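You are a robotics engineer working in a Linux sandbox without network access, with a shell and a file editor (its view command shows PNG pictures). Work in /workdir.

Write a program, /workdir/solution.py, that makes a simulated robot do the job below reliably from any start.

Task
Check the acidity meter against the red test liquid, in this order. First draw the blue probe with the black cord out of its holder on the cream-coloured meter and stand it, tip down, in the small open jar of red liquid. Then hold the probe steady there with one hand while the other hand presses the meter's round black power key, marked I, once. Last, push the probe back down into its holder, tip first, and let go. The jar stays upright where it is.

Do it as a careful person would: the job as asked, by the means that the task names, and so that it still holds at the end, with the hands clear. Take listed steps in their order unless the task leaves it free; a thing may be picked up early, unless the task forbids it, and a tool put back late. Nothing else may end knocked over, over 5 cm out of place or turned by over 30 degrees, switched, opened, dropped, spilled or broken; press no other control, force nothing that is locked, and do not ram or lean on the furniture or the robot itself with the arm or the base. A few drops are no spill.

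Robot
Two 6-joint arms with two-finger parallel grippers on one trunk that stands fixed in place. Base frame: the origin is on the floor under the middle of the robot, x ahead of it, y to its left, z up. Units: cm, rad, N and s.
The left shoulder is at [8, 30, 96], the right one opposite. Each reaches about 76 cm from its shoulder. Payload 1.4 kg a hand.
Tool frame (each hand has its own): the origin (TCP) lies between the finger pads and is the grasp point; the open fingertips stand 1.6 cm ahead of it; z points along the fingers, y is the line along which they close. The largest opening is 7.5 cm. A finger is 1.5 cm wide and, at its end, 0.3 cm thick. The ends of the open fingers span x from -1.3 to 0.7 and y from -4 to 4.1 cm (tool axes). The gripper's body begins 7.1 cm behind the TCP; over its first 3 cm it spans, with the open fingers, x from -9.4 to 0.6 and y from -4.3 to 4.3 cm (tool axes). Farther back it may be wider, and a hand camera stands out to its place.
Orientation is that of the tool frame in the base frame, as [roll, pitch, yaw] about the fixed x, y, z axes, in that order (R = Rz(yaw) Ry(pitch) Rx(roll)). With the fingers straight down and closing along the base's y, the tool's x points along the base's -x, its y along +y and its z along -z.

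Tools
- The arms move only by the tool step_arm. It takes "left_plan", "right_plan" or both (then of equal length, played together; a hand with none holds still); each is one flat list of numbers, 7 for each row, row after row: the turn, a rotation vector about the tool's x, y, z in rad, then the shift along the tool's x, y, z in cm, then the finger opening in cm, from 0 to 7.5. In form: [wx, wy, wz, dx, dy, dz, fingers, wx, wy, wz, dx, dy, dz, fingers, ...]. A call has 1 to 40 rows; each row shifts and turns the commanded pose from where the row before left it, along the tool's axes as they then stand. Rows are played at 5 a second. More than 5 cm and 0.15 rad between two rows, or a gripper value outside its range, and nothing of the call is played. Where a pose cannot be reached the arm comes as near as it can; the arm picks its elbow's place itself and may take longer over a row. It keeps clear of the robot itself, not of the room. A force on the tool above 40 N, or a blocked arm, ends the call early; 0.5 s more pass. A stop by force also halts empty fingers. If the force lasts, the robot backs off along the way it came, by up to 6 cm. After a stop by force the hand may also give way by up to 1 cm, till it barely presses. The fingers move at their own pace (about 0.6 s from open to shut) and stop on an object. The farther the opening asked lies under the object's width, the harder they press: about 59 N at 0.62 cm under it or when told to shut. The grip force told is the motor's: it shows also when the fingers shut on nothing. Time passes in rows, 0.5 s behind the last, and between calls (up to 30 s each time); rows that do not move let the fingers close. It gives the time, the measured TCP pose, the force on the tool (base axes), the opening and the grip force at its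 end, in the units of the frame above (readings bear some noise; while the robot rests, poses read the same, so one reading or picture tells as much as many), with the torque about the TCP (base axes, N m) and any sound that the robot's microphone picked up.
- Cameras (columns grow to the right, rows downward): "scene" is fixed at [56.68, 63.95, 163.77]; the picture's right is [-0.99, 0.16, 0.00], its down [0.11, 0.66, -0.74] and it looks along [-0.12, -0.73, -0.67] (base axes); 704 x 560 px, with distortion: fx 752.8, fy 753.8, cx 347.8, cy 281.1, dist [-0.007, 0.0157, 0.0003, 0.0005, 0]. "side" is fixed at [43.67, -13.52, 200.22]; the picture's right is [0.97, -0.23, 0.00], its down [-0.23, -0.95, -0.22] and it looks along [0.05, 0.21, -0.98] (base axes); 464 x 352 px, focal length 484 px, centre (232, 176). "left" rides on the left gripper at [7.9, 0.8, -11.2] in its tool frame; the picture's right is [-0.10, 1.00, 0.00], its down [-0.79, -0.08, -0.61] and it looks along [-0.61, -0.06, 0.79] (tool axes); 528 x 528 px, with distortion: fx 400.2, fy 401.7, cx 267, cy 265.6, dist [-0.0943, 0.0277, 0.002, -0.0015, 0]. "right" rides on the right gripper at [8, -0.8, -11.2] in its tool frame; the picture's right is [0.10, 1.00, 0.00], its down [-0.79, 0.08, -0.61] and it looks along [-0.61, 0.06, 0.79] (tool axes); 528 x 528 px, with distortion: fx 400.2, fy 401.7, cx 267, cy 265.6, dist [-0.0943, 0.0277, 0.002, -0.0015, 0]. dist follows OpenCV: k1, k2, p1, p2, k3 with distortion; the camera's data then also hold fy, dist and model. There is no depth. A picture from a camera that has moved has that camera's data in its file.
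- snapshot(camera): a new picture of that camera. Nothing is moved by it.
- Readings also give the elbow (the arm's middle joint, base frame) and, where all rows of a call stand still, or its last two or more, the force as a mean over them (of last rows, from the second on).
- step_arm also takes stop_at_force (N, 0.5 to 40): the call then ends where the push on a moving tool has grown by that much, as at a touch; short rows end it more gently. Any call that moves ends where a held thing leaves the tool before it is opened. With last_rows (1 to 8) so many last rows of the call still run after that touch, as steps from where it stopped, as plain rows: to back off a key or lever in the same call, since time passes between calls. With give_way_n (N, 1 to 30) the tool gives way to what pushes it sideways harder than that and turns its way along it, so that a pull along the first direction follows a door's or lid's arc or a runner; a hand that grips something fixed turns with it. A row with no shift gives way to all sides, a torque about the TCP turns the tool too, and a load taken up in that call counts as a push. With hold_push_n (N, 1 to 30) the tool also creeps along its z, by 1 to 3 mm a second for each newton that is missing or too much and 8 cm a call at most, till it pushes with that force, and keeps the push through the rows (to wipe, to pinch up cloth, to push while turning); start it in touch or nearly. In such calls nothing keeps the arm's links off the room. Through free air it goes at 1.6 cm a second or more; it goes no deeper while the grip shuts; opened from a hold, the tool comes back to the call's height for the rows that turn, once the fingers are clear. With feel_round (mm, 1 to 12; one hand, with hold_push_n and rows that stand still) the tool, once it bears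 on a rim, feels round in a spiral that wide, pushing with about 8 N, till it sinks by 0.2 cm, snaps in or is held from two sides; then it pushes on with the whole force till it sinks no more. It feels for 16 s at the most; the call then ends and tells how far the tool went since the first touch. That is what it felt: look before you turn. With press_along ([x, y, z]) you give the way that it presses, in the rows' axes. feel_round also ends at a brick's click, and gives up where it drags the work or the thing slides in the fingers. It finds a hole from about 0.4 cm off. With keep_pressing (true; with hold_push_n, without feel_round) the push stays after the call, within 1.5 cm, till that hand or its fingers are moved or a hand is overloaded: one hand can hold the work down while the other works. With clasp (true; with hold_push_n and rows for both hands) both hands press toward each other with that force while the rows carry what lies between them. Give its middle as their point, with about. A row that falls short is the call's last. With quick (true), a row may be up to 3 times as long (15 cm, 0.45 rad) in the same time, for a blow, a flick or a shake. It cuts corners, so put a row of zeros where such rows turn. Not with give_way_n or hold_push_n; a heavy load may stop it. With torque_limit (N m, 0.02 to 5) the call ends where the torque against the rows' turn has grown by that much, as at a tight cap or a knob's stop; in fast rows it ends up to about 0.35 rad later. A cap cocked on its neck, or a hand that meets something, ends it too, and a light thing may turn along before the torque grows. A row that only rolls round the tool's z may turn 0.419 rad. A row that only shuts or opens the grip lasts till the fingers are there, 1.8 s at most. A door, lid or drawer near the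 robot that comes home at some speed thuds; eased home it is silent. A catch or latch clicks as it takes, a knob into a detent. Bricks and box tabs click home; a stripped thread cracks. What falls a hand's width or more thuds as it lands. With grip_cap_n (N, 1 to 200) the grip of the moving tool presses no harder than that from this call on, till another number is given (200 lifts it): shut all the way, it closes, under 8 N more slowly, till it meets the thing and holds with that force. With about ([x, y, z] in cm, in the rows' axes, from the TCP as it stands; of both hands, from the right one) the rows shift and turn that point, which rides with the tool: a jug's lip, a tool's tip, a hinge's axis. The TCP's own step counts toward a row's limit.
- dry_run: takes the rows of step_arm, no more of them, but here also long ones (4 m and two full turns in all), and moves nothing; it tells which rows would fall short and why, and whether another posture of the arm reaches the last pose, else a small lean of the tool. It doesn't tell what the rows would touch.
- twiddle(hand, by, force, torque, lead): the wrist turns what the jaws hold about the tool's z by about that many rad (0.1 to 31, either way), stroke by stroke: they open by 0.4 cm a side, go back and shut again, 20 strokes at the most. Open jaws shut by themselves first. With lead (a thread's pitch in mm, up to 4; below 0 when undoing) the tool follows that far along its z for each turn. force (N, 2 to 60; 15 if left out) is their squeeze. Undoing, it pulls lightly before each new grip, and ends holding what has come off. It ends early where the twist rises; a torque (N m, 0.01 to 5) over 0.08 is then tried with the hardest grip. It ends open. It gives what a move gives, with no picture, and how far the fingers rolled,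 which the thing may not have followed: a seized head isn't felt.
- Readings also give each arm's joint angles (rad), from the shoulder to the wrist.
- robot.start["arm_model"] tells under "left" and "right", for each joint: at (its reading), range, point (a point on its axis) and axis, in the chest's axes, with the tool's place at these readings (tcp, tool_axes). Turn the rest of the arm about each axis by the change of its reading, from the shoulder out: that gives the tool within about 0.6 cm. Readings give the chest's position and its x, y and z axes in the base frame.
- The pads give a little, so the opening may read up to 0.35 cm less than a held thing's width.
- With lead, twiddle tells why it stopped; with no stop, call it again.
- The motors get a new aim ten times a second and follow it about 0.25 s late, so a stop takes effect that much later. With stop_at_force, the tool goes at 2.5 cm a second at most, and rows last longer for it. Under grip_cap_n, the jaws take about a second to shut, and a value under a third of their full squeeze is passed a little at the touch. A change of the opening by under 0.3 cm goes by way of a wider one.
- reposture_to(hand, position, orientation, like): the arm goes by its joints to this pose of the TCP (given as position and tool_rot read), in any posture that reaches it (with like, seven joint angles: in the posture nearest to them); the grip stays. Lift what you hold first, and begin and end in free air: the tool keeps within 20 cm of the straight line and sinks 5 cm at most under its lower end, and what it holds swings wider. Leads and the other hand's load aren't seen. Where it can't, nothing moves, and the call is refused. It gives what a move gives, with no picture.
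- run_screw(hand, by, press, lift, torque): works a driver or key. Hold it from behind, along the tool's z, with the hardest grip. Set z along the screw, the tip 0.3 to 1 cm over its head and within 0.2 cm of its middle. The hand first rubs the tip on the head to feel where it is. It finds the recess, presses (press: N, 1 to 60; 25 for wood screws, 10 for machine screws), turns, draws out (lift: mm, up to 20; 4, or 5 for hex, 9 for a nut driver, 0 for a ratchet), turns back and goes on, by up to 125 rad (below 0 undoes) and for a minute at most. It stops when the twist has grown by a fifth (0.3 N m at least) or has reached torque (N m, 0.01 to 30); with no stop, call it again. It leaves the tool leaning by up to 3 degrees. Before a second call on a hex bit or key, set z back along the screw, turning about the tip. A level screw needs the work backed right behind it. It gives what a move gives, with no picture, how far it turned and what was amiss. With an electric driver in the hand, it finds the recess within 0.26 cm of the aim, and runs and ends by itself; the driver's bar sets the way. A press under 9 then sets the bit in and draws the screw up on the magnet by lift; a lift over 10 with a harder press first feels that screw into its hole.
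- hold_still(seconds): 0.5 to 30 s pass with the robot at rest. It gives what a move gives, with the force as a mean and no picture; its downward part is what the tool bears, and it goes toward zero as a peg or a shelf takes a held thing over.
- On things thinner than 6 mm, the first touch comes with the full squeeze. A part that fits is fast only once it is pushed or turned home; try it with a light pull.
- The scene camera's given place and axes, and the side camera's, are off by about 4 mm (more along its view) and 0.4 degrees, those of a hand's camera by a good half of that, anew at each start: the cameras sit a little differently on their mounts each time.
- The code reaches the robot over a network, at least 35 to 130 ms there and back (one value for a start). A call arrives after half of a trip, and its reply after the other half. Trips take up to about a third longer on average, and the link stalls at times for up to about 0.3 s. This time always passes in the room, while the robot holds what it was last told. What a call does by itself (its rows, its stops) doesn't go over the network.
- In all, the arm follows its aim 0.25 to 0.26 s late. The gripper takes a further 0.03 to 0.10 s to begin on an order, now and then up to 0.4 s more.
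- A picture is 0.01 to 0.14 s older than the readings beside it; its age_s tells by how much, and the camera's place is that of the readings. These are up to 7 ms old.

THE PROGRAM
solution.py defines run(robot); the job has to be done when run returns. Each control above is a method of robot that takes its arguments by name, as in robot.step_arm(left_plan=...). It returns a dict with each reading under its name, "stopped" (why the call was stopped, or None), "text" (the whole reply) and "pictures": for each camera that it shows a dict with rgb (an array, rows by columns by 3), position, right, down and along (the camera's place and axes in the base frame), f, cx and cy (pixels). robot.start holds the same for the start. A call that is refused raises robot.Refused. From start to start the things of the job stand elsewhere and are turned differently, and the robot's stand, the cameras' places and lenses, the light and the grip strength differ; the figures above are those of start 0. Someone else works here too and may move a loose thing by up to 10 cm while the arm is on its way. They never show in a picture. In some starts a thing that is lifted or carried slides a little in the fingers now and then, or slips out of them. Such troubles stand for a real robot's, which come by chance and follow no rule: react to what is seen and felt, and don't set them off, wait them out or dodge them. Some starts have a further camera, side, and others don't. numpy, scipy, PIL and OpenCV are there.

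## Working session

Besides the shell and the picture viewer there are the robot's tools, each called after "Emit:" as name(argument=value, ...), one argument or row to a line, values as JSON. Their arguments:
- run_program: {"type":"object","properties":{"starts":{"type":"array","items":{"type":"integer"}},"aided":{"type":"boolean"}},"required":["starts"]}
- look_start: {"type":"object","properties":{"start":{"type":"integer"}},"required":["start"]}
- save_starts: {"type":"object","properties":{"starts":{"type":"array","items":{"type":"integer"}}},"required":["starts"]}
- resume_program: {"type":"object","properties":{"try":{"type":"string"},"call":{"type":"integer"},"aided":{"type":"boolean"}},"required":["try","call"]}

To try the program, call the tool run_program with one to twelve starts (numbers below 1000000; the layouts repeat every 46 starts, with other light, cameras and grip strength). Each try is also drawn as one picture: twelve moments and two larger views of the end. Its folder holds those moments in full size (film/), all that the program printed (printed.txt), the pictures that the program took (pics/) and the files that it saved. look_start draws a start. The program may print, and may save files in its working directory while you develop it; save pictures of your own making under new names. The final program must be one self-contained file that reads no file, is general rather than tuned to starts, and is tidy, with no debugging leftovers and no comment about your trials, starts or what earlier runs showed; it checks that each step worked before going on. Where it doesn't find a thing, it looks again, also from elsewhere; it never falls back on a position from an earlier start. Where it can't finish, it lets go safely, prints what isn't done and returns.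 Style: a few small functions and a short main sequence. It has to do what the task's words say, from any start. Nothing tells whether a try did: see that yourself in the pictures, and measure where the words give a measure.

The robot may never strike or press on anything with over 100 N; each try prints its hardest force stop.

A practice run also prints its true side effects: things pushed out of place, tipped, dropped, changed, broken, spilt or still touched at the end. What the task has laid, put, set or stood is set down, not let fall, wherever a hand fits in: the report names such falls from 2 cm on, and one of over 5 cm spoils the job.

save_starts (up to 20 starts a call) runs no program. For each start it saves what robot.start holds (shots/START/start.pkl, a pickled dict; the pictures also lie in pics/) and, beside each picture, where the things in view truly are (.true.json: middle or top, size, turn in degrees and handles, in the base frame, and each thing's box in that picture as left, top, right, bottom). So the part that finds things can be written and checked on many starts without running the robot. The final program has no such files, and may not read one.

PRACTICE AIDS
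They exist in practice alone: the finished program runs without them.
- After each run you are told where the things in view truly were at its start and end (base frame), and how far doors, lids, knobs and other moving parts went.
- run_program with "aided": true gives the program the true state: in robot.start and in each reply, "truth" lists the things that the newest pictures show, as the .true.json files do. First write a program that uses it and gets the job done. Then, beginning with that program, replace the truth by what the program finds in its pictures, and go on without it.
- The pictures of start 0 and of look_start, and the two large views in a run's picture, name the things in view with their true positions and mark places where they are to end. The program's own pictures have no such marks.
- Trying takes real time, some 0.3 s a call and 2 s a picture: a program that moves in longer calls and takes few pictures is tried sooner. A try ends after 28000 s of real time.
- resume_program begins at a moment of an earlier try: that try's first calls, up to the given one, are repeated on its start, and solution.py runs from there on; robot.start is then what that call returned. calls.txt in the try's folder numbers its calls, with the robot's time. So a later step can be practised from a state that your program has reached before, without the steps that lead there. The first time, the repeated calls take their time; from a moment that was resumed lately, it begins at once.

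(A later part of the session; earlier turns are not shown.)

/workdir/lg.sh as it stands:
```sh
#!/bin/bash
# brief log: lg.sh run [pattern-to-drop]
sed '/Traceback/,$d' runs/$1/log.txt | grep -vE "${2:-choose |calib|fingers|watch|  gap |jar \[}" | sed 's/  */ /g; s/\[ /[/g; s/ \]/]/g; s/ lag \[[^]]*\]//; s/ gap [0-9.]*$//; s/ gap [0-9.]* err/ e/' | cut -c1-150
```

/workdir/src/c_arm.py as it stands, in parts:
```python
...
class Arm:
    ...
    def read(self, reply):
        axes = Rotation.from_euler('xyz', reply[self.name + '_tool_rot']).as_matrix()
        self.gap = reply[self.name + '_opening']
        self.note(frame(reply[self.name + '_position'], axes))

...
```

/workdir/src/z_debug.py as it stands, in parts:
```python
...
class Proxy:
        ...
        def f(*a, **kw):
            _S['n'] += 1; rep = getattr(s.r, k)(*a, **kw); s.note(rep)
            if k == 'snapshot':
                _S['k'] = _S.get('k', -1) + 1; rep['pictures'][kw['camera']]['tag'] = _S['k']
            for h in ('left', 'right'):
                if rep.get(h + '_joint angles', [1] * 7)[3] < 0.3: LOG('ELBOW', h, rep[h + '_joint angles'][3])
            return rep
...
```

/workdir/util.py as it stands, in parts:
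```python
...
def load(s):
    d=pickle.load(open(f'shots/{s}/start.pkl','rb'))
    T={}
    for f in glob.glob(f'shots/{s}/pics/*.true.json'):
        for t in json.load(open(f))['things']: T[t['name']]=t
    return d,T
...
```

Emit:
run_program(
  starts=[103,114,163,164,165,167,168,170,143,145],
  aided=true,
)

```text
start 103: the program ran to its end; ended at 535 s after 264 calls; force stops 0; side effects: none; picture: runs/029_start103/film.png
truly, at the start (base frame, cm): meter probe middle [73.5, -7.4, 98.5], turned -90.0 degrees; red buffer jar middle [60.1, -2.9, 93.7], turned -131.0 degrees; meter power key middle [69.5, -12.5, 93.4], slid to -0.0 (shut 0.0, open 0.2); probe holder top [73.5, -7.4, 90.9], turned -90.0 degrees; yellow buffer jar middle [52.0, 35.0, 93.7], turned -90.0 degrees; red screw cap middle [47.0, 14.0, 90.7], turned -90.0 degrees; yellow screw cap middle [52.0, 35.0, 97.1], turned -90.0 degrees; sample jar middle [50.0, 45.0, 93.7], turned -90.0 degrees; white screw cap middle [50.0, 45.0, 97.1], turned -90.0 degrees; supply power switch middle [64.8, -28.8, 93.5], turned to -12.0 degrees (shut -12.0, open 12.0); thumb nut middle [64.5, 25.0, 93.3], turned -90.0 degrees; current knob middle [64.1, -38.0, 93.6], turned to 0.0 degrees (shut 0.0, open 270.0); output key middle [65.0, -32.4, 93.6], slid to -0.0 (shut 0.0, open 0.2); thumb nut middle [64.5, 17.0, 93.3], turned -90.0 degrees; counter zero key middle [65.0, -39.2, 98.3], slid to -0.0 (shut 0.0, open 0.2); bench scale tare button middle [66.1, 42.6, 91.9], slid to -0.0 (shut 0.0, open 0.2)
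truly, at the end (base frame, cm): meter probe middle [74.0, -6.2, 98.5], turned -101.0 degrees; red buffer jar middle [60.1, -2.9, 93.7], turned -131.0 degrees; meter power key middle [69.7, -11.3, 93.4], slid to -0.0 (shut 0.0, open 0.2); probe holder top [73.7, -6.2, 90.9], turned -90.0 degrees; white screw cap middle [50.0, 45.0, 97.1], turned -90.0 degrees; tube clamp lever middle [42.4, -63.5, 101.0], turned to -0.0 degrees (shut 0.0, open 70.0); yellow screw cap middle [52.0, 35.0, 97.1], turned -90.0 degrees; sample jar middle [50.0, 45.0, 93.7], turned -90.0 degrees; pump direction switch middle [46.3, -64.5, 103.9], turned to 0.0 degrees (shut -25.0, open 25.0); yellow buffer jar middle [52.0, 35.0, 93.7], turned -90.0 degrees; pump inlet tube middle [41.5, -62.2, 93.3]; green test lead middle [58.6, -51.7, 109.5]; tube connector middle [39.7, -62.9, 90.7], turned -52.0 degrees; pump track shoe middle [43.4, -69.5, 99.5], slid to -0.0 (shut 0.0, open 0.6); green crocodile clip middle [48.8, -70.4, 118.7], turned -90.0 degrees; pump rotor middle [43.7, -69.4, 96.2], turned to 0.0 degrees (shut 0.0, open 360.0)
truly, parts that move: meter power key slides from 0 (shut) to 2 (open) mm: -0 at the start, -0 to 0.6 on the way, -0 at the end; supply power switch turns from -12 (shut) to 12 (open) degrees: -12 at the start, -12 to -12 on the way, -12 at the end; current knob turns from 0 (shut) to 270 (open) degrees: 0 at the start, 0 to 0 on the way, 0 at the end; output key slides from 0 (shut) to 2 (open) mm: -0 at the start, -0 to -0 on the way, -0 at the end; counter zero key slides from 0 (shut) to 2 (open) mm: -0 at the start, -0 to -0 on the way, -0 at the end; bench scale tare button slides from 0 (shut) to 2 (open) mm: -0 at the start, -0 to -0 on the way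, -0 at the end; calibration key slides from 0 (shut) to 2 (open) mm: -0 at the start, -0 to -0 on the way, -0 at the end; dial turns from 0 (shut) to 355 (open) degrees: 0 at the start, 0 to 0 on the way, 0 at the end
no side
cleared 204 cleared 205 cleared 264

start 114: the program ran to its end; ended at 346 s after 185 calls; force stops 0; side effects: none; picture: runs/029_start114/film.png
truly, at the start (base frame, cm): meter probe middle [73.5, -2.4, 98.5], turned -90.0 degrees; red buffer jar middle [44.3, 5.5, 93.7], turned 125.0 degrees; meter power key middle [69.5, -7.5, 93.4], slid to -0.0 (shut 0.0, open 0.2); probe holder top [73.5, -2.4, 90.9], turned -90.0 degrees; red screw cap middle [47.0, 19.0, 90.7], turned -90.0 degrees; yellow buffer jar middle [52.0, 40.0, 93.7], turned -90.0 degrees; yellow screw cap middle [52.0, 40.0, 97.1], turned -90.0 degrees; sample jar middle [50.0, 50.0, 93.7], turned -90.0 degrees; white screw cap middle [50.0, 50.0, 97.1], turned -90.0 degrees; tube clamp lever middle [42.4, -58.5, 101.0], turned to -0.0 degrees (shut 0.0, open 70.0); current knob middle [64.1, -33.0, 93.6], turned to 0.0 degrees (shut 0.0, open 270.0); thumb nut middle [64.5, 30.0, 93.3], turned -90.0 degrees; thumb nut middle [64.5, 22.0, 93.3], turned -90.0 degrees; supply power switch middle [64.8, -23.8, 93.5], turned to -12.0 degrees (shut -12.0, open 12.0); stained titanium electrode middle [66.6, 26.0, 92.2], turned -90.0 degrees; spare cell block middle [68.5, 26.0, 91.9], turned -90.0 degrees
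truly, at the end (base frame, cm): meter probe middle [73.8, -2.3, 98.5], turned -87.0 degrees; red buffer jar middle [44.3, 5.5, 93.7], turned 125.0 degrees; meter power key middle [69.6, -7.5, 93.4], slid to -0.0 (shut 0.0, open 0.2); probe holder top [73.5, -2.3, 90.9], turned -90.0 degrees; tube clamp lever middle [42.4, -58.5, 101.0], turned to -0.0 degrees (shut 0.0, open 70.0); pump direction switch middle [46.3, -59.5, 103.9], turned to 0.0 degrees (shut -25.0, open 25.0); pump inlet tube middle [41.5, -57.2, 93.3]; yellow screw cap middle [52.0, 40.0, 97.1], turned -90.0 degrees; white screw cap middle [50.0, 50.0, 97.1], turned -90.0 degrees; tube connector middle [39.7, -57.9, 90.7], turned -52.0 degrees; pump track shoe middle [43.4, -64.5, 99.5], slid to -0.0 (shut 0.0, open 0.6); yellow buffer jar middle [52.0, 40.0, 93.7], turned -90.0 degrees; sample jar middle [50.0, 50.0, 93.7], turned -90.0 degrees; green test lead middle [58.6, -46.7, 109.5]; green crocodile clip middle [48.8, -65.4, 118.7], turned -90.0 degrees; pump rotor middle [43.7, -64.4, 96.2], turned to 0.0 degrees (shut 0.0, open 360.0)
truly, parts that move: meter power key slides from 0 (shut) to 2 (open) mm: -0 at the start, -0 to 0.7 on the way, -0 at the end; tube clamp lever turns from 0 (shut) to 70 (open) degrees: -0 at the start, -0 to -0 on the way, -0 at the end; current knob turns from 0 (shut) to 270 (open) degrees: 0 at the start, 0 to 0 on the way, 0 at the end; supply power switch turns from -12 (shut) to 12 (open) degrees: -12 at the start, -12 to -12 on the way, -12 at the end; calibration key slides from 0 (shut) to 2 (open) mm: -0 at the start, -0 to -0 on the way, -0 at the end; dial turns from 0 (shut) to 355 (open) degrees: 0 at the start, 0 to 0 on the way, 0 at the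 end; output key slides from 0 (shut) to 2 (open) mm: -0 at the start, -0 to -0 on the way, -0 at the end; counter zero key slides from 0 (shut) to 2 (open) mm: -0 at the start, -0 to -0 on the way, -0 at the end
no side
cleared 185

start 163: the program ran to its end; ended at 278 s after 135 calls; force stops 0; side effects: none; picture: runs/029_start163/film.png
truly, at the start (base frame, cm): meter probe middle [73.5, -7.4, 98.5], turned -90.0 degrees; red buffer jar middle [51.3, -11.5, 93.7], turned -33.0 degrees; meter power key middle [69.5, -12.5, 93.4], slid to -0.0 (shut 0.0, open 0.2); probe holder top [73.5, -7.4, 90.9], turned -90.0 degrees; yellow buffer jar middle [52.0, 35.0, 93.7], turned -90.0 degrees; red screw cap middle [47.0, 14.0, 90.7], turned -90.0 degrees; yellow screw cap middle [52.0, 35.0, 97.1], turned -90.0 degrees; sample jar middle [50.0, 45.0, 93.7], turned -90.0 degrees; white screw cap middle [50.0, 45.0, 97.1], turned -90.0 degrees; thumb nut middle [64.5, 25.0, 93.3], turned -90.0 degrees; supply power switch middle [64.8, -28.8, 93.5], turned to -12.0 degrees (shut -12.0, open 12.0); current knob middle [64.1, -38.0, 93.6], turned to 0.0 degrees (shut 0.0, open 270.0); thumb nut middle [64.5, 17.0, 93.3], turned -90.0 degrees; tube clamp lever middle [42.4, -63.5, 101.0], turned to -0.0 degrees (shut 0.0, open 70.0); bench scale tare button middle [66.1, 42.6, 91.9], slid to -0.0 (shut 0.0, open 0.2); stained titanium electrode middle [66.6, 21.0, 92.2], turned -90.0 degrees
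truly, at the end (base frame, cm): meter probe middle [73.7, -7.5, 98.5], turned -89.0 degrees; red buffer jar middle [51.3, -11.5, 93.7], turned -33.0 degrees; meter power key middle [69.5, -12.5, 93.4], slid to -0.0 (shut 0.0, open 0.2); probe holder top [73.5, -7.4, 90.9], turned -90.0 degrees; white screw cap middle [50.0, 45.0, 97.1], turned -90.0 degrees; tube clamp lever middle [42.4, -63.5, 101.0], turned to -0.0 degrees (shut 0.0, open 70.0); yellow screw cap middle [52.0, 35.0, 97.1], turned -90.0 degrees; sample jar middle [50.0, 45.0, 93.7], turned -90.0 degrees; pump direction switch middle [46.3, -64.5, 103.9], turned to 0.0 degrees (shut -25.0, open 25.0); pump inlet tube middle [41.5, -62.2, 93.3]; yellow buffer jar middle [52.0, 35.0, 93.7], turned -90.0 degrees; tube connector middle [39.7, -62.9, 90.7], turned -52.0 degrees; green test lead middle [58.6, -51.7, 109.5]; pump track shoe middle [43.4, -69.5, 99.5], slid to -0.0 (shut 0.0, open 0.6); green crocodile clip middle [48.8, -70.4, 118.7], turned -90.0 degrees; pump rotor middle [43.7, -69.4, 96.2], turned to 0.0 degrees (shut 0.0, open 360.0)
truly, parts that move: meter power key slides from 0 (shut) to 2 (open) mm: -0 at the start, -0 to 0.7 on the way, -0 at the end; supply power switch turns from -12 (shut) to 12 (open) degrees: -12 at the start, -12 to -12 on the way, -12 at the end; current knob turns from 0 (shut) to 270 (open) degrees: 0 at the start, 0 to 0 on the way, 0 at the end; tube clamp lever turns from 0 (shut) to 70 (open) degrees: -0 at the start, -0 to -0 on the way, -0 at the end; bench scale tare button slides from 0 (shut) to 2 (open) mm: -0 at the start, -0 to -0 on the way, -0 at the end; calibration key slides from 0 (shut) to 2 (open) mm: -0 at the start, -0 to -0 on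 the way, -0 at the end; dial turns from 0 (shut) to 355 (open) degrees: 0 at the start, 0 to 0 on the way, 0 at the end; output key slides from 0 (shut) to 2 (open) mm: -0 at the start, -0 to -0 on the way, -0 at the end
no side
cleared 135

start 164: the program ran to its end; ended at 278 s after 130 calls; force stops 0; side effects: none; picture: runs/029_start164/film.png
truly, at the start (base frame, cm): meter probe middle [73.5, -2.4, 98.5], turned -90.0 degrees; red buffer jar middle [57.1, 15.3, 93.7], turned 65.0 degrees; meter power key middle [69.5, -7.5, 93.4], slid to -0.0 (shut 0.0, open 0.2); probe holder top [73.5, -2.4, 90.9], turned -90.0 degrees; red screw cap middle [47.0, 19.0, 90.7], turned -90.0 degrees; yellow buffer jar middle [52.0, 40.0, 93.7], turned -90.0 degrees; yellow screw cap middle [52.0, 40.0, 97.1], turned -90.0 degrees; sample jar middle [50.0, 50.0, 93.7], turned -90.0 degrees; white screw cap middle [50.0, 50.0, 97.1], turned -90.0 degrees; current knob middle [64.1, -33.0, 93.6], turned to 0.0 degrees (shut 0.0, open 270.0); thumb nut middle [64.5, 30.0, 93.3], turned -90.0 degrees; supply power switch middle [64.8, -23.8, 93.5], turned to -12.0 degrees (shut -12.0, open 12.0); thumb nut middle [64.5, 22.0, 93.3], turned -90.0 degrees; stained titanium electrode middle [66.6, 26.0, 92.2], turned -90.0 degrees; spare cell block middle [68.5, 26.0, 91.9], turned -90.0 degrees; cell window frame middle [68.5, 26.0, 92.4], turned -90.0 degrees
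truly, at the end (base frame, cm): meter probe middle [73.5, -2.4, 98.5], turned -91.0 degrees; red buffer jar middle [57.1, 15.3, 93.7], turned 65.0 degrees; meter power key middle [69.5, -7.5, 93.4], slid to -0.0 (shut 0.0, open 0.2); probe holder top [73.4, -2.4, 90.9], turned -90.0 degrees; tube clamp lever middle [42.4, -58.5, 101.0], turned to -0.0 degrees (shut 0.0, open 70.0); pump inlet tube middle [41.5, -57.2, 93.3]; white screw cap middle [50.0, 50.0, 97.1], turned -90.0 degrees; yellow screw cap middle [52.0, 40.0, 97.1], turned -90.0 degrees; tube connector middle [39.7, -57.9, 90.7], turned -52.0 degrees; pump track shoe middle [43.4, -64.5, 99.5], slid to -0.0 (shut 0.0, open 0.6); sample jar middle [50.0, 50.0, 93.7], turned -90.0 degrees; yellow buffer jar middle [52.0, 40.0, 93.7], turned -90.0 degrees; green test lead middle [58.6, -46.7, 109.5]; pump rotor middle [43.7, -64.4, 96.2], turned to 0.0 degrees (shut 0.0, open 360.0); flow cell middle [45.1, -69.7, 114.3], turned -90.0 degrees; pump speed knob middle [48.8, -66.6, 104.1], turned to 135.0 degrees (shut 0.0, open 270.0)
truly, parts that move: meter power key slides from 0 (shut) to 2 (open) mm: -0 at the start, -0 to 0.6 on the way, -0 at the end; current knob turns from 0 (shut) to 270 (open) degrees: 0 at the start, 0 to 0 on the way, 0 at the end; supply power switch turns from -12 (shut) to 12 (open) degrees: -12 at the start, -12 to -12 on the way, -12 at the end; calibration key slides from 0 (shut) to 2 (open) mm: -0 at the start, -0 to -0 on the way, -0 at the end; dial turns from 0 (shut) to 355 (open) degrees: 0 at the start, 0 to 0 on the way, -0 at the end; output key slides from 0 (shut) to 2 (open) mm: -0 at the start, -0 to -0 on the way, -0 at the end; counter zero key slides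 from 0 (shut) to 2 (open) mm: -0 at the start, -0 to -0 on the way, -0 at the end; tube clamp lever turns from 0 (shut) to 70 (open) degrees: -0 at the start, -0 to -0 on the way, -0 at the end
no side
cleared 130

start 165: the program ran to its end; ended at 156 s after 59 calls; force stops 0; side effects: none; picture: runs/029_start165/film.png
truly, at the start (base frame, cm): meter probe middle [78.5, -2.4, 98.5], turned -90.0 degrees; red buffer jar middle [44.6, 12.9, 93.7], turned -92.0 degrees; meter power key middle [74.5, -7.5, 93.4], slid to -0.0 (shut 0.0, open 0.2); probe holder top [78.5, -2.4, 90.9], turned -90.0 degrees; red screw cap middle [52.0, 19.0, 90.7], turned -90.0 degrees; yellow buffer jar middle [57.0, 40.0, 93.7], turned -90.0 degrees; yellow screw cap middle [57.0, 40.0, 97.1], turned -90.0 degrees; pump inlet tube middle [46.5, -57.2, 93.3]; sample jar middle [55.0, 50.0, 93.7], turned -90.0 degrees; white screw cap middle [55.0, 50.0, 97.1], turned -90.0 degrees; tube clamp lever middle [47.4, -58.5, 101.0], turned to -0.0 degrees (shut 0.0, open 70.0); current knob middle [69.1, -33.0, 93.6], turned to 0.0 degrees (shut 0.0, open 270.0); pump direction switch middle [51.3, -59.5, 103.9], turned to 0.0 degrees (shut -25.0, open 25.0); thumb nut middle [69.5, 30.0, 93.3], turned -90.0 degrees; output key middle [70.0, -27.4, 93.6], slid to -0.0 (shut 0.0, open 0.2); supply power switch middle [69.8, -23.8, 93.5], turned to -12.0 degrees (shut -12.0, open 12.0)
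truly, at the end (base frame, cm): meter probe middle [78.5, -2.4, 98.5], turned -90.0 degrees; red buffer jar middle [44.6, 12.9, 93.7], turned -92.0 degrees; meter power key middle [74.5, -7.5, 93.4], slid to -0.0 (shut 0.0, open 0.2); probe holder top [78.5, -2.4, 90.9], turned -90.0 degrees; tube clamp lever middle [47.4, -58.5, 101.0], turned to -0.0 degrees (shut 0.0, open 70.0); pump direction switch middle [51.3, -59.5, 103.9], turned to 0.0 degrees (shut -25.0, open 25.0); pump inlet tube middle [46.5, -57.2, 93.3]; tube connector middle [44.7, -57.9, 90.7], turned -52.0 degrees; white screw cap middle [55.0, 50.0, 97.1], turned -90.0 degrees; yellow screw cap middle [57.0, 40.0, 97.1], turned -90.0 degrees; pump track shoe middle [48.4, -64.5, 99.5], slid to -0.0 (shut 0.0, open 0.6); sample jar middle [55.0, 50.0, 93.7], turned -90.0 degrees; pump rotor middle [48.7, -64.4, 96.2], turned to 0.0 degrees (shut 0.0, open 360.0); yellow buffer jar middle [57.0, 40.0, 93.7], turned -90.0 degrees; flow cell middle [50.1, -69.7, 114.3], turned -90.0 degrees; green test lead middle [63.6, -46.7, 109.5]
truly, parts that move: meter power key slides from 0 (shut) to 2 (open) mm: -0 at the start, -0 to -0 on the way, -0 at the end; tube clamp lever turns from 0 (shut) to 70 (open) degrees: -0 at the start, -0 to -0 on the way, -0 at the end; current knob turns from 0 (shut) to 270 (open) degrees: 0 at the start, 0 to 0 on the way, 0 at the end; pump direction switch turns from -25 (shut) to 25 (open) degrees: 0 at the start, 0 to 0 on the way, 0 at the end; output key slides from 0 (shut) to 2 (open) mm: -0 at the start, -0 to -0 on the way, -0 at the end; supply power switch turns from -12 (shut) to 12 (open) degrees: -12 at the start, -12 to -12 on the way, -12 at the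 end; pump track shoe slides from 0 (shut) to 6 (open) mm: -0 at the start, -0 to -0 on the way, -0 at the end; counter zero key slides from 0 (shut) to 2 (open) mm: -0 at the start, -0 to -0 on the way, -0 at the end
no side
cleared 20 cleared 50 cleared 54 cleared 58 Not done: the reading in the red liquid (the right arm has no room there).
cleared 59

start 167: the program ran to its end; ended at 290 s after 147 calls; force stops 0; side effects: none; picture: runs/029_start167/film.png
truly, at the start (base frame, cm): meter probe middle [73.5, -7.4, 98.5], turned -90.0 degrees; red buffer jar middle [40.7, -6.4, 93.7], turned -129.0 degrees; meter power key middle [69.5, -12.5, 93.4], slid to -0.0 (shut 0.0, open 0.2); probe holder top [73.5, -7.4, 90.9], turned -90.0 degrees; yellow buffer jar middle [52.0, 35.0, 93.7], turned -90.0 degrees; red screw cap middle [47.0, 14.0, 90.7], turned -90.0 degrees; yellow screw cap middle [52.0, 35.0, 97.1], turned -90.0 degrees; sample jar middle [50.0, 45.0, 93.7], turned -90.0 degrees; white screw cap middle [50.0, 45.0, 97.1], turned -90.0 degrees; thumb nut middle [64.5, 25.0, 93.3], turned -90.0 degrees; supply power switch middle [64.8, -28.8, 93.5], turned to -12.0 degrees (shut -12.0, open 12.0); current knob middle [64.1, -38.0, 93.6], turned to 0.0 degrees (shut 0.0, open 270.0); thumb nut middle [64.5, 17.0, 93.3], turned -90.0 degrees; bench scale tare button middle [66.1, 42.6, 91.9], slid to -0.0 (shut 0.0, open 0.2); tube clamp lever middle [42.4, -63.5, 101.0], turned to -0.0 degrees (shut 0.0, open 70.0); salt-crusted titanium electrode middle [67.7, 33.8, 90.0], turned -98.0 degrees
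truly, at the end (base frame, cm): meter probe middle [73.3, -7.2, 98.5], turned -91.0 degrees; red buffer jar middle [40.7, -6.4, 93.7], turned -129.0 degrees; meter power key middle [69.5, -12.5, 93.4], slid to -0.0 (shut 0.0, open 0.2); probe holder top [73.4, -7.4, 90.9], turned -89.0 degrees; white screw cap middle [50.0, 45.0, 97.1], turned -90.0 degrees; tube clamp lever middle [42.4, -63.5, 101.0], turned to -0.0 degrees (shut 0.0, open 70.0); yellow screw cap middle [52.0, 35.0, 97.1], turned -90.0 degrees; sample jar middle [50.0, 45.0, 93.7], turned -90.0 degrees; pump direction switch middle [46.3, -64.5, 103.9], turned to 0.0 degrees (shut -25.0, open 25.0); pump inlet tube middle [41.5, -62.2, 93.3]; yellow buffer jar middle [52.0, 35.0, 93.7], turned -90.0 degrees; tube connector middle [39.7, -62.9, 90.7], turned -52.0 degrees; green test lead middle [58.6, -51.7, 109.5]; pump track shoe middle [43.4, -69.5, 99.5], slid to -0.0 (shut 0.0, open 0.6); green crocodile clip middle [48.8, -70.4, 118.7], turned -90.0 degrees; pump rotor middle [43.7, -69.4, 96.2], turned to 0.0 degrees (shut 0.0, open 360.0)
truly, parts that move: meter power key slides from 0 (shut) to 2 (open) mm: -0 at the start, -0 to 0.6 on the way, -0 at the end; supply power switch turns from -12 (shut) to 12 (open) degrees: -12 at the start, -12 to -12 on the way, -12 at the end; current knob turns from 0 (shut) to 270 (open) degrees: 0 at the start, 0 to 0 on the way, 0 at the end; bench scale tare button slides from 0 (shut) to 2 (open) mm: -0 at the start, -0 to -0 on the way, -0 at the end; tube clamp lever turns from 0 (shut) to 70 (open) degrees: -0 at the start, -0 to -0 on the way, -0 at the end; calibration key slides from 0 (shut) to 2 (open) mm: -0 at the start, -0 to -0 on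 the way, -0 at the end; dial turns from 0 (shut) to 355 (open) degrees: 0 at the start, 0 to 0 on the way, 0 at the end; output key slides from 0 (shut) to 2 (open) mm: -0 at the start, -0 to -0 on the way, -0 at the end
no side
cleared 147

start 168: the program ran to its end; ended at 274 s after 136 calls; force stops 0; side effects: none; picture: runs/029_start168/film.png
truly, at the start (base frame, cm): meter probe middle [68.5, -12.4, 98.5], turned -90.0 degrees; red buffer jar middle [49.5, 4.2, 93.7], turned 26.0 degrees; meter power key middle [64.5, -17.5, 93.4], slid to -0.0 (shut 0.0, open 0.2); probe holder top [68.5, -12.4, 90.9], turned -90.0 degrees; yellow screw cap middle [47.0, 30.0, 97.1], turned -90.0 degrees; white screw cap middle [45.0, 40.0, 97.1], turned -90.0 degrees; yellow buffer jar middle [47.0, 30.0, 93.7], turned -90.0 degrees; sample jar middle [45.0, 40.0, 93.7], turned -90.0 degrees; tube clamp lever middle [37.4, -68.5, 101.0], turned to -0.0 degrees (shut 0.0, open 70.0); red screw cap middle [42.0, 9.0, 90.7], turned -90.0 degrees; tube connector middle [34.7, -67.9, 90.7], turned -52.0 degrees; thumb nut middle [59.5, 20.0, 93.3], turned -90.0 degrees; green test lead middle [53.6, -56.7, 109.5]; pump track shoe middle [38.4, -74.5, 99.5], slid to -0.0 (shut 0.0, open 0.6); pump rotor middle [38.7, -74.4, 96.2], turned to 0.0 degrees (shut 0.0, open 360.0); bench scale tare button middle [61.1, 37.6, 91.9], slid to -0.0 (shut 0.0, open 0.2)
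truly, at the end (base frame, cm): meter probe middle [68.5, -12.6, 98.5], turned -86.0 degrees; red buffer jar middle [49.5, 4.2, 93.7], turned 26.0 degrees; meter power key middle [64.5, -17.5, 93.4], slid to -0.0 (shut 0.0, open 0.2); probe holder top [68.5, -12.4, 90.9], turned -90.0 degrees; white screw cap middle [45.0, 40.0, 97.1], turned -90.0 degrees; sample jar middle [45.0, 40.0, 93.7], turned -90.0 degrees; yellow screw cap middle [47.0, 30.0, 97.1], turned -90.0 degrees; yellow buffer jar middle [47.0, 30.0, 93.7], turned -90.0 degrees; green test lead middle [53.6, -56.7, 109.5]; tube clamp lever middle [37.4, -68.5, 101.0], turned to -0.0 degrees (shut 0.0, open 70.0); pump direction switch middle [41.3, -69.5, 103.9], turned to 0.0 degrees (shut -25.0, open 25.0); pump inlet tube middle [36.5, -67.2, 93.3]; tube connector middle [34.7, -67.9, 90.7], turned -52.0 degrees; counter zero key middle [60.0, -44.2, 98.3], slid to -0.0 (shut 0.0, open 0.2); green banana plug middle [62.7, -40.2, 102.5], turned -90.0 degrees; pump track shoe middle [38.4, -74.5, 99.5], slid to -0.0 (shut 0.0, open 0.6)
truly, parts that move: meter power key slides from 0 (shut) to 2 (open) mm: -0 at the start, -0 to 0.6 on the way, -0 at the end; tube clamp lever turns from 0 (shut) to 70 (open) degrees: -0 at the start, -0 to -0 on the way, -0 at the end; pump track shoe slides from 0 (shut) to 6 (open) mm: -0 at the start, -0 to -0 on the way, -0 at the end; pump rotor turns from 0 (shut) to 360 (open) degrees: 0 at the start, 0 to 0 on the way, 0 at the end; bench scale tare button slides from 0 (shut) to 2 (open) mm: -0 at the start, -0 to -0 on the way, -0 at the end; counter zero key slides from 0 (shut) to 2 (open) mm: -0 at the start, -0 to -0 on the way, -0 at the end;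 current knob turns from 0 (shut) to 270 (open) degrees: 0 at the start, 0 to 0 on the way, 0 at the end; supply power switch turns from -12 (shut) to 12 (open) degrees: -12 at the start, -12 to -12 on the way, -12 at the end
no side
cleared 136

start 170: the program ran to its end; ended at 283 s after 135 calls; force stops 0; side effects: none; picture: runs/029_start170/film.png
truly, at the start (base frame, cm): meter probe middle [68.5, 7.6, 98.5], turned -90.0 degrees; red buffer jar middle [43.9, 11.0, 93.7], turned 6.0 degrees; meter power key middle [64.5, 2.5, 93.4], slid to -0.0 (shut 0.0, open 0.2); probe holder top [68.5, 7.6, 90.9], turned -90.0 degrees; tube clamp lever middle [37.4, -48.5, 101.0], turned to -0.0 degrees (shut 0.0, open 70.0); pump inlet tube middle [36.5, -47.2, 93.3]; tube connector middle [34.7, -47.9, 90.7], turned -52.0 degrees; red screw cap middle [42.0, 29.0, 90.7], turned -90.0 degrees; pump track shoe middle [38.4, -54.5, 99.5], slid to -0.0 (shut 0.0, open 0.6); pump direction switch middle [41.3, -49.5, 103.9], turned to 0.0 degrees (shut -25.0, open 25.0); pump rotor middle [38.7, -54.4, 96.2], turned to 0.0 degrees (shut 0.0, open 360.0); feed tube middle [32.4, -62.0, 94.7]; pump speed knob middle [43.8, -56.6, 104.1], turned to 135.0 degrees (shut 0.0, open 270.0); flow cell middle [40.1, -59.7, 114.3], turned -90.0 degrees; peristaltic pump middle [46.4, -52.0, 98.2], turned -73.0 degrees; yellow screw cap middle [47.0, 50.0, 97.1], turned -90.0 degrees
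truly, at the end (base frame, cm): meter probe middle [68.6, 7.5, 98.5], turned -95.0 degrees; red buffer jar middle [43.9, 11.0, 93.7], turned 6.0 degrees; meter power key middle [64.5, 2.6, 93.4], slid to -0.0 (shut 0.0, open 0.2); probe holder top [68.5, 7.7, 90.9], turned -90.0 degrees; tube clamp lever middle [37.4, -48.5, 101.0], turned to -0.0 degrees (shut 0.0, open 70.0); pump direction switch middle [41.3, -49.5, 103.9], turned to 0.0 degrees (shut -25.0, open 25.0); pump track shoe middle [38.4, -54.5, 99.5], slid to -0.0 (shut 0.0, open 0.6); pump inlet tube middle [36.5, -47.2, 93.3]; green crocodile clip middle [43.8, -55.4, 118.7], turned -90.0 degrees; flow cell middle [40.1, -59.7, 114.3], turned -90.0 degrees; tube connector middle [34.7, -47.9, 90.7], turned -52.0 degrees; pump rotor middle [38.7, -54.4, 96.2], turned to 0.0 degrees (shut 0.0, open 360.0); pump speed knob middle [43.8, -56.6, 104.1], turned to 135.0 degrees (shut 0.0, open 270.0); cell feed line middle [39.4, -61.7, 102.2]; green test lead middle [53.6, -36.7, 109.5]; peristaltic pump middle [46.4, -52.0, 98.2], turned -73.0 degrees
truly, parts that move: meter power key slides from 0 (shut) to 2 (open) mm: -0 at the start, -0 to 0.6 on the way, -0 at the end; tube clamp lever turns from 0 (shut) to 70 (open) degrees: -0 at the start, -0 to -0 on the way, -0 at the end; pump track shoe slides from 0 (shut) to 6 (open) mm: -0 at the start, -0 to -0 on the way, -0 at the end; pump direction switch turns from -25 (shut) to 25 (open) degrees: 0 at the start, 0 to 0 on the way, 0 at the end; pump rotor turns from 0 (shut) to 360 (open) degrees: 0 at the start, 0 to 0 on the way, 0 at the end; pump speed knob turns from 0 (shut) to 270 (open) degrees: 135 at the start, 135 to 135 on the way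, 135 at the end; calibration key slides from 0 (shut) to 2 (open) mm: -0 at the start, -0 to -0 on the way, -0 at the end; dial turns from 0 (shut) to 355 (open) degrees: 0 at the start, 0 to 0 on the way, 0 at the end
no side
cleared 135

start 143: the program ran to its end; ended at 105 s after 35 calls; force stops 0; side effects: none; picture: runs/029_start143/film.png
truly, at the start (base frame, cm): meter probe middle [78.5, -2.4, 98.5], turned -90.0 degrees; red buffer jar middle [45.4, -2.0, 93.7], turned 90.0 degrees; meter power key middle [74.5, -7.5, 93.4], slid to -0.0 (shut 0.0, open 0.2); probe holder top [78.5, -2.4, 90.9], turned -90.0 degrees; red screw cap middle [52.0, 19.0, 90.7], turned -90.0 degrees; yellow buffer jar middle [57.0, 40.0, 93.7], turned -90.0 degrees; yellow screw cap middle [57.0, 40.0, 97.1], turned -90.0 degrees; pump inlet tube middle [46.5, -57.2, 93.3]; sample jar middle [55.0, 50.0, 93.7], turned -90.0 degrees; white screw cap middle [55.0, 50.0, 97.1], turned -90.0 degrees; tube clamp lever middle [47.4, -58.5, 101.0], turned to -0.0 degrees (shut 0.0, open 70.0); current knob middle [69.1, -33.0, 93.6], turned to 0.0 degrees (shut 0.0, open 270.0); thumb nut middle [69.5, 30.0, 93.3], turned -90.0 degrees; thumb nut middle [69.5, 22.0, 93.3], turned -90.0 degrees; supply power switch middle [69.8, -23.8, 93.5], turned to -12.0 degrees (shut -12.0, open 12.0); green test lead middle [63.6, -46.7, 109.5]
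truly, at the end (base frame, cm): meter probe middle [78.5, -2.4, 98.5], turned -90.0 degrees; red buffer jar middle [45.4, -2.0, 93.7], turned 90.0 degrees; meter power key middle [74.5, -7.5, 93.4], slid to -0.0 (shut 0.0, open 0.2); probe holder top [78.5, -2.4, 90.9], turned -90.0 degrees; tube clamp lever middle [47.4, -58.5, 101.0], turned to -0.0 degrees (shut 0.0, open 70.0); pump direction switch middle [51.3, -59.5, 103.9], turned to 0.0 degrees (shut -25.0, open 25.0); pump inlet tube middle [46.5, -57.2, 93.3]; tube connector middle [44.7, -57.9, 90.7], turned -52.0 degrees; white screw cap middle [55.0, 50.0, 97.1], turned -90.0 degrees; yellow screw cap middle [57.0, 40.0, 97.1], turned -90.0 degrees; pump track shoe middle [48.4, -64.5, 99.5], slid to -0.0 (shut 0.0, open 0.6); green crocodile clip middle [53.8, -65.4, 118.7], turned -90.0 degrees; sample jar middle [55.0, 50.0, 93.7], turned -90.0 degrees; pump rotor middle [48.7, -64.4, 96.2], turned to 0.0 degrees (shut 0.0, open 360.0); yellow buffer jar middle [57.0, 40.0, 93.7], turned -90.0 degrees; flow cell middle [50.1, -69.7, 114.3], turned -90.0 degrees
truly, parts that move: meter power key slides from 0 (shut) to 2 (open) mm: -0 at the start, -0 to -0 on the way, -0 at the end; tube clamp lever turns from 0 (shut) to 70 (open) degrees: -0 at the start, -0 to -0 on the way, -0 at the end; current knob turns from 0 (shut) to 270 (open) degrees: 0 at the start, 0 to 0 on the way, 0 at the end; supply power switch turns from -12 (shut) to 12 (open) degrees: -12 at the start, -12 to -12 on the way, -12 at the end; calibration key slides from 0 (shut) to 2 (open) mm: -0 at the start, -0 to -0 on the way, -0 at the end; dial turns from 0 (shut) to 355 (open) degrees: 0 at the start, 0 to 0 on the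 way, 0 at the end; output key slides from 0 (shut) to 2 (open) mm: -0 at the start, -0 to -0 on the way, -0 at the end; counter zero key slides from 0 (shut) to 2 (open) mm: -0 at the start, -0 to -0 on the way, -0 at the end
no side
cleared 26 cleared 30 cleared 34 Not done: the reading in the red liquid (the right arm has no room there).
cleared 35

start 145: the program ran to its end; ended at 444 s after 199 calls; force stops 0; side effects: none; picture: runs/029_start145/film.png
truly, at the start (base frame, cm): meter probe middle [78.5, -2.4, 98.5], turned -90.0 degrees; red buffer jar middle [49.3, 6.2, 93.7], turned 41.0 degrees; meter power key middle [74.5, -7.5, 93.4], slid to -0.0 (shut 0.0, open 0.2); probe holder top [78.5, -2.4, 90.9], turned -90.0 degrees; red screw cap middle [52.0, 19.0, 90.7], turned -90.0 degrees; yellow buffer jar middle [57.0, 40.0, 93.7], turned -90.0 degrees; yellow screw cap middle [57.0, 40.0, 97.1], turned -90.0 degrees; sample jar middle [55.0, 50.0, 93.7], turned -90.0 degrees; white screw cap middle [55.0, 50.0, 97.1], turned -90.0 degrees; tube clamp lever middle [47.4, -58.5, 101.0], turned to -0.0 degrees (shut 0.0, open 70.0); current knob middle [69.1, -33.0, 93.6], turned to 0.0 degrees (shut 0.0, open 270.0); thumb nut middle [69.5, 30.0, 93.3], turned -90.0 degrees; output key middle [70.0, -27.4, 93.6], slid to -0.0 (shut 0.0, open 0.2); supply power switch middle [69.8, -23.8, 93.5], turned to -12.0 degrees (shut -12.0, open 12.0); thumb nut middle [69.5, 22.0, 93.3], turned -90.0 degrees; counter zero key middle [70.0, -34.2, 98.3], slid to -0.0 (shut 0.0, open 0.2)
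truly, at the end (base frame, cm): meter probe middle [78.7, -2.5, 98.5], turned -115.0 degrees; red buffer jar middle [49.1, 5.6, 93.7], turned 47.0 degrees; meter power key middle [74.5, -7.5, 93.4], slid to -0.0 (shut 0.0, open 0.2); probe holder top [78.5, -2.4, 90.9], turned -90.0 degrees; tube clamp lever middle [47.4, -58.5, 101.0], turned to -0.0 degrees (shut 0.0, open 70.0); pump inlet tube middle [46.5, -57.2, 93.3]; tube connector middle [44.7, -57.9, 90.7], turned -52.0 degrees; white screw cap middle [55.0, 50.0, 97.1], turned -90.0 degrees; pump track shoe middle [48.4, -64.5, 99.5], slid to -0.0 (shut 0.0, open 0.6); yellow screw cap middle [57.0, 40.0, 97.1], turned -90.0 degrees; pump rotor middle [48.7, -64.4, 96.2], turned to 0.0 degrees (shut 0.0, open 360.0); sample jar middle [55.0, 50.0, 93.7], turned -90.0 degrees; green crocodile clip middle [53.8, -65.4, 118.7], turned -90.0 degrees; yellow buffer jar middle [57.0, 40.0, 93.7], turned -90.0 degrees; flow cell middle [50.1, -69.7, 114.3], turned -90.0 degrees; green test lead middle [63.6, -46.7, 109.5]
truly, parts that move: meter power key slides from 0 (shut) to 2 (open) mm: -0 at the start, -0 to -0 on the way, -0 at the end; tube clamp lever turns from 0 (shut) to 70 (open) degrees: -0 at the start, -0 to -0 on the way, -0 at the end; current knob turns from 0 (shut) to 270 (open) degrees: 0 at the start, 0 to 0 on the way, 0 at the end; output key slides from 0 (shut) to 2 (open) mm: -0 at the start, -0 to -0 on the way, -0 at the end; supply power switch turns from -12 (shut) to 12 (open) degrees: -12 at the start, -12 to -12 on the way, -12 at the end; counter zero key slides from 0 (shut) to 2 (open) mm: -0 at the start, -0 to -0 on the way, -0 at the end; pump speed knob turns from 0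 (shut) to 270 (open) degrees: 135 at the start, 135 to 135 on the way, 135 at the end; calibration key slides from 0 (shut) to 2 (open) mm: -0 at the start, -0 to -0 on the way, -0 at the end
no side
cleared 76 cleared 85 cleared 94 Not done: the reading in the red liquid (the probe is not to be seen).
cleared 199
```

```bash
cd /workdir; for s in 165 143; do echo == $s; ./lg.sh 029_start$s "fingers|steer|ink|  gap|jar \[" | head -42 | grep -v "watch\|follow"; done
```

```text
== 165
 0 0 survey
 4 10 TROUBLE find_jar the jar is not to be seen [0.19]
 7 16 calib right [0.81] before [-0.96 -0.29 -3.19] [-0.1 -0.8 -1. -0.5 -0.3 -0.4] [0.05 -0.27 0.04]
 8 20 TROUBLE find_jar the jar is not to be seen [0.22 0.11]
 11 24 calib left [0.92] before [-1.4 -0.71 -2.83] [0.5 -0.8 -0.7 -0.5 0.1 -1.1] [-0.08 -0.18 0.01]
 12 28 TROUBLE find_jar the jar is not to be seen [0.67 0.]
 16 38 TROUBLE find_jar the jar is not to be seen [0.19 0.]
 19 43 calib left [0.81] before [0.12 0.22 0.21] [0.6 -0.1 -0.8 -1. 0.4 -0.9] [-0.32 0.14 0.01]
 20 48 TROUBLE find_jar the jar is not to be seen [0.61 0.]
 20 48 clear_hands
 20 48 survey
 24 52 TROUBLE find_jar the jar is not to be seen [0.17]
 27 57 calib right [0.84] before [0.02 0.01 -0.01] [-0.1 -0.9 -0.9 -0.6 -0.2 -0.4] [0.02 -0.2 0.03]
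 28 61 TROUBLE find_jar the jar is not to be seen [0.25 0.]
 31 65 calib left [0.9] before [-0.1 -0.08 -0.1] [0.6 -0.2 -0.7 -1.1 0.4 -1.] [-0.31 0.19 -0.]
 32 69 choose l [-0.15 -0.29 4.35 -0.04 -0.] cost 1.9 gap 4.6 spare 1.7
 35 76 calib left [0.8] before [0.3 0.62 0.91] [-0.2 2.2 -3.6 -0.1 -0. -1.5] [-0.57 0.6 0.14]
 35 76 TROUBLE find_jar the jar is not to be seen [0. 0.]
 35 76 choose l [0.19 -0.29 5.56 0.09 -0.01] cost 1.8 gap 7.8 spare 1.5
 38 80 calib left [0.87] before [0.16 -0.03 0.11] [-0.2 2.3 -3.3 -0.5 -0. -1.5] [-0.77 0.62 0.27]
 38 80 TROUBLE find_jar the jar is not to be seen [0. 0.]
== 143
 0 0 survey
 4 11 TROUBLE find_jar the jar is not to be seen [0.69]
 7 16 calib right [0.77] before [-1.04 0.18 -2.8] [-0.2 -0.8 -0.6 -0.8 0.1 -0.4] [0.01 -0.19 -0.03]
 8 20 choose l [-0.18 -0.24 6.71 -0.06 0.] cost 1.7 gap 5.4 spare 1.5
 11 27 calib left [0.77] before [-0.92 0.59 -0.14] [-1. 0.3 -0.5 0.3 -2.1 3.2] [0.7 -0.45 0.11]
 11 27 choose l [0.14 -0.18 10.69 0.09 -0.01] cost 2.5 gap 5.1 spare 2.2
 14 31 calib left [0.86] before [0.17 0.26 -0.] [-0.9 0.6 -0.9 0.1 -1.7 3.4] [0.41 -0.42 0.14]
 15 39 choose r [-0.26 -0.18 3.21 -0.08 0.02] cost 0.8 gap 5.6 spare 1.8
 18 46 calib right [0.99] before [0.36 0.32 1.05] [-0.5 1.1 -1.7 -1.2 0. -1.] [-0.9 -0.37 0.21]
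 18 46 choose r [0.16 -0.12 8.12 0.06 0.02] cost 1.5 gap 5.1 spare 3.7
 21 50 calib right [0.99] before [0.18 -0.24 0.14] [-0.2 1.1 -1.2 -1.7 0.1 -0.6] [-0.96 -0.59 0.25]
 22 56 measure
 22 56 fetch
 22 56 choose_carrier
 22 56 TROUBLE choose the left arm has no room there 
 22 56 choose r [-0.02 1. -0.33 0.6 0.23] cost 25.6 gap 1.2 spare 0.1
 22 56 choose l [-0.3 -0.29 6.79 0.02 0.04] cost 2.1 gap 6.6 spare 1.5
 23 64 take right
 24 66 TROUBLE choose the right arm has no room there 
 24 66 clear_hands
 26 73 measure
 26 73 fetch
 26 73 choose_carrier
 26 73 TROUBLE choose the left arm has no room there 
 26 73 choose r [0. -1. -0.33 0.6 -0.31] cost 25.6 gap 1.2 spare 0.1
```

```bash
cd /workdir; python - <<'E'
import pickle,glob,numpy as np,re
np.set_printoptions(precision=2,suppress=True)
for r in sorted(glob.glob('runs/029*')):
    F=pickle.load(open(r+'/fits.pkl','rb')); f=F[0]
    L=open(r+'/log.txt').read().split('measure')[0].split('\n')
    last={h:[l for l in L if 'calib '+h in l][-1] for h in('left','right')}
    print(r[-3:],'meter err',(f['meter'][:3,3]-f['O'])[:2],'yaw %.1f'%np.degrees(np.arctan2(f['meter'][1,0],f['meter'][0,0])),*[re.sub(r'\s+',' ',last[h].split(']',2)[2]) for h in last])
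E
./lg.sh 029_start145 "fingers|steer|ink|  gap|jar \[|watch|calib" | sed -n '/measure/,$p' | head -64
```

```text
103 meter err [-0.13  0.19] yaw 0.3  [ 0.1 0.9 0.1 1.7 -1.3 3.5] [ 0.19 -0.23 0.19]  [-0.3 -0.1 0.3 1.4 -0.6 1.8] [0.41 0.13 0.13]
114 meter err [0.25 0.15] yaw -0.5  [-0.1 0.3 0.1 1.8 -2.2 -0.5] [ 0.48 -0.16 0.16]  [ 0.9 0. 0.6 2.1 1.9 -4.1] [1.03 0.39 0.14]
143 meter err [ 0.5  -0.89] yaw -0.5  [-0.9 0.6 -0.9 0.1 -1.7 3.4] [ 0.41 -0.42 0.14]  [-0.2 1.1 -1.2 -1.7 0.1 -0.6] [-0.96 -0.59 0.25]
145 meter err [0.98 0.72] yaw 0.2  [ 0.3 1.5 -2.2 -2. 1. -2.3] [-0.83 1.26 0.26]  [ 1. 1.8 -2.2 2.8 1.4 1.3] [1.3 0.03 0.13]
163 meter err [0.09 0.52] yaw -0.5  [ 0.4 0.1 -0.1 0.7 1.4 4.8] [0.13 0.54 0.08]  [ 0.8 -0.6 -0.1 -0.3 2.9 0.7] [-0.24 0.73 -0.04]
164 meter err [-0.9  -0.48] yaw -0.4  [-1.2 -0.5 -0.2 -0.9 -1.6 -1. ] [-0.9 0.13 -0.03]  [ 0.1 -0.7 -0.4 -0.8 1.3 -1.2] [-1.37 -0. -0.13]
165 meter err [ 0.43 -0.21] yaw 0.2  [-0.2 2.3 -3.3 -0.5 -0. -1.5] [-0.77 0.62 0.27]  [ 0.4 1.6 -2.6 -1. 0. -0.2] [-0.92 -0.7 0.2 ]
167 meter err [ 0.51 -0.78] yaw -0.1  [ 0.2 0.4 -0.6 -0.1 1.1 0.5] [ 0.35 -0.49 0.09]  [-0.2 0.9 -1.9 -2.7 -0.2 0.8] [-1.59 -0.73 0.17]
168 meter err [0.13 1.79] yaw 0.2  [ 0.3 0.2 -0.2 0.2 -1.7 -1.5] [-0.66 0.91 0.07]  [ 1.3 1.1 -0.8 1.5 0.1 0. ] [0.5 0.63 0.16]
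170 meter err [0.92 0.88] yaw 0.2  [ 0.6 0.2 -0.5 -0.5 -1. -0.8] [-0.03 0.04 0.02]  [ 0.1 0.3 0.1 0.9 -0.1 0.3] [1.21 0.59 0.15]
 26 66 measure
 26 66 fetch
 26 66 choose_carrier
 26 66 TROUBLE choose the left arm has no room there 
 26 66 choose r [0.01 0.91 -0.27 0.6 0.07] cost 8.2 gap 1.6 spare 1.1
 26 66 choose l [-0.27 -0.29 7.88 0.02 0.03] cost 2.4 gap 6.5 spare 1.9
 27 73 follow l [-15.99 9.61 13.82] [-40. 31. -0.] e [-0.15 0.11 0.06]
 27 73 take right
 28 76 choose r [-0.02 0. -0.03] cost 14.3 gap 2.4 spare 0.2
 30 86 follow r [-6.53 -2.56 13.11] [20. -4. -0.] e [-0.06 -0.18 0.17]
 33 86 meter? 0.5 False [0.11]
 33 86 probe [-0.5 0.37 8.39] tip [-0.63 0.43 0.89] tilt 1.1 [0.38 0.38 0.15] TRUE [0. 0. 8.5] tilt 0
 33 86 choose r [0.01 0. -0.02] cost 10.4 gap 2.5 spare 0.4
 35 97 follow r [-1.25 -0.1 13.51] [22. -4. 1.] e [-0.01 -0.09 0.36]
 37 101 lift_out right
 37 101 choose r [0. -0.92 0.07] cost 5.5 gap 1.6 spare 1.1
 38 109 follow r [-0.35 -0.01 8.31] [23. -11. -0.] e [0.08 0.14 -1.02]
 43 112 meter? 0.5 False [0.11]
 43 112 probe [-1.1 -0.55 17.55] tip [-0.07 -0.31 10.13] tilt 8.1 [0.58 0.98 0.23] TRUE [-1.1 -0.6 17.6] tilt 8
 43 112 held [-1.25 0. 12.42] pitch -4
 43 112 stand_in_jar right
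 43 112 line_up right
 44 119 follow l [-55.17 43.53 26.07] [17. 54. -2.] e [-0.07 0.19 -0.04]
 44 119 choose r [0. 0.05] cost 0.2 gap 3.3 spare 9.3
 45 128 follow r [-29.83 8.15 11.28] [40. -4. 1.] e [0.01 -0.06 -0.74]
 45 128 choose l [-0.23 -0. 3.42 0.02 0.02] cost 0.3 gap 4.9 spare 9.6
 46 132 follow l [-40.79 17.7 18.02] [-40. 47. 0.] e [-0.03 0.03 -0.14]
 49 132 probe [-30.19 7.84 18.5] tip [-30.19 7.77 11.] tilt 0.5 [0.56 0.98 0.71] TRUE [-29.9 7.7 18.3] tilt 0
 49 132 held [-0.83 0.01 12.66] pitch -4
 49 132 choose r [0. 0.03] cost 0.1 gap 3.3 spare 9.2
 49 132 choose r [-0. 0.03] cost 0.1 gap 3.3 spare 9.1
 50 136 follow r [-29.64 8.26 9.18] [40. -1. 1.] e [-0.15 -0.13 -0.81]
 55 138 probe [-29.33 8.75 17.42] tip [-29.6 8.65 9.92] tilt 2.2 [0.56 1. 0.6] TRUE [-29. 8.7 17.2] tilt 2
 55 138 held [-0.86 -0.1 12.6] pitch -4
 55 138 choose r [0. 0.04] cost 0.1 gap 3.3 spare 9.2
 61 144 probe [-28.97 8.91 16.37] tip [-29.3 8.78 8.88] tilt 2.8 [0.56 1. 0.5] TRUE [-28.7 8.8 16.2] tilt 2
 61 144 held [-0.84 -0.11 12.59] pitch -4
 61 144 choose r [0. 0.04] cost 0.1 gap 3.3 spare 9.2
 61 144 choose r [0.01 0.04] cost 0.1 gap 3.3 spare 9.2
 61 144 settle_in_jar right
 62 152 follow r [-29.59 8.4 0.46] [40. -2. 1.] e [-0.1 -0.09 -0.44]
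 67 155 probe [-28.9 8.36 8.22] tip [-28.23 7.46 0.81] tilt 8.6 [0.19 0.79 0.] TRUE [-29. 8.5 7.9] tilt 2
 67 155 held [-0.81 -0.28 12.29] pitch -3
 67 155 change_hands right left
 67 155 let_go right
 68 157 choose r [0.26] cost 0.1 gap 3.4 spare 8.8
 69 162 follow r [-34.98 3.82 13.97] [40. -2. 1.] e [-0.13 0.04 -0.35]
 72 162 probe [-0.55 -0.04 8.12] tip [-0.77 -0.42 0.64] tilt 3.3 [0. 0.15 0.04] TRUE [-27.9 8.7 7.6] tilt 20
 72 162 probe [-28.01 8.73 7.85] tip [-29.63 7.87 0.58] tilt 14.2 [0.15 0.77 0.12] TRUE [-27.9 8.7 7.6] tilt 20
 72 162 TROUBLE change_hands the probe is not to be seen 
 72 162 clear_hands
 74 173 follow r [-54.48 -37.85 25.19] [-17. 59. 0.] e [-0.07 0.22 0.04]
 75 178 follow l [-55.28 43.46 25.89] [18. 54. -2.] e [-0.16 0.05 0.06]
 76 178 TROUBLE find_jar the jar is not to be seen [0.]
 76 178 measure
 76 178 fetch
 76 178 choose_carrier
 76 178 TROUBLE choose the left arm has no room there 
 76 178 choose r [0.01 0.95 -0.27 0.59 0.1] cost 8.2 gap 1.8 spare 1.1
 76 178 choose l [-0.38 0.03 0.96 0.02 0.03] cost 0.3 gap 11.5 spare 8.3
 77 184 follow l [-38.58 17.08 16.98] [-49. 49. 0.] e [-0.08 -0.1 -0.24]
 77 184 take right
 78 186 choose r [0.04 -0. 0.01] cost 0.5 gap 2.9 spare 14.5
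 79 194 follow r [-31.7 4.19 13.56] [43. 12. 10.] e [-0.07 -0.04 -0.13]
```

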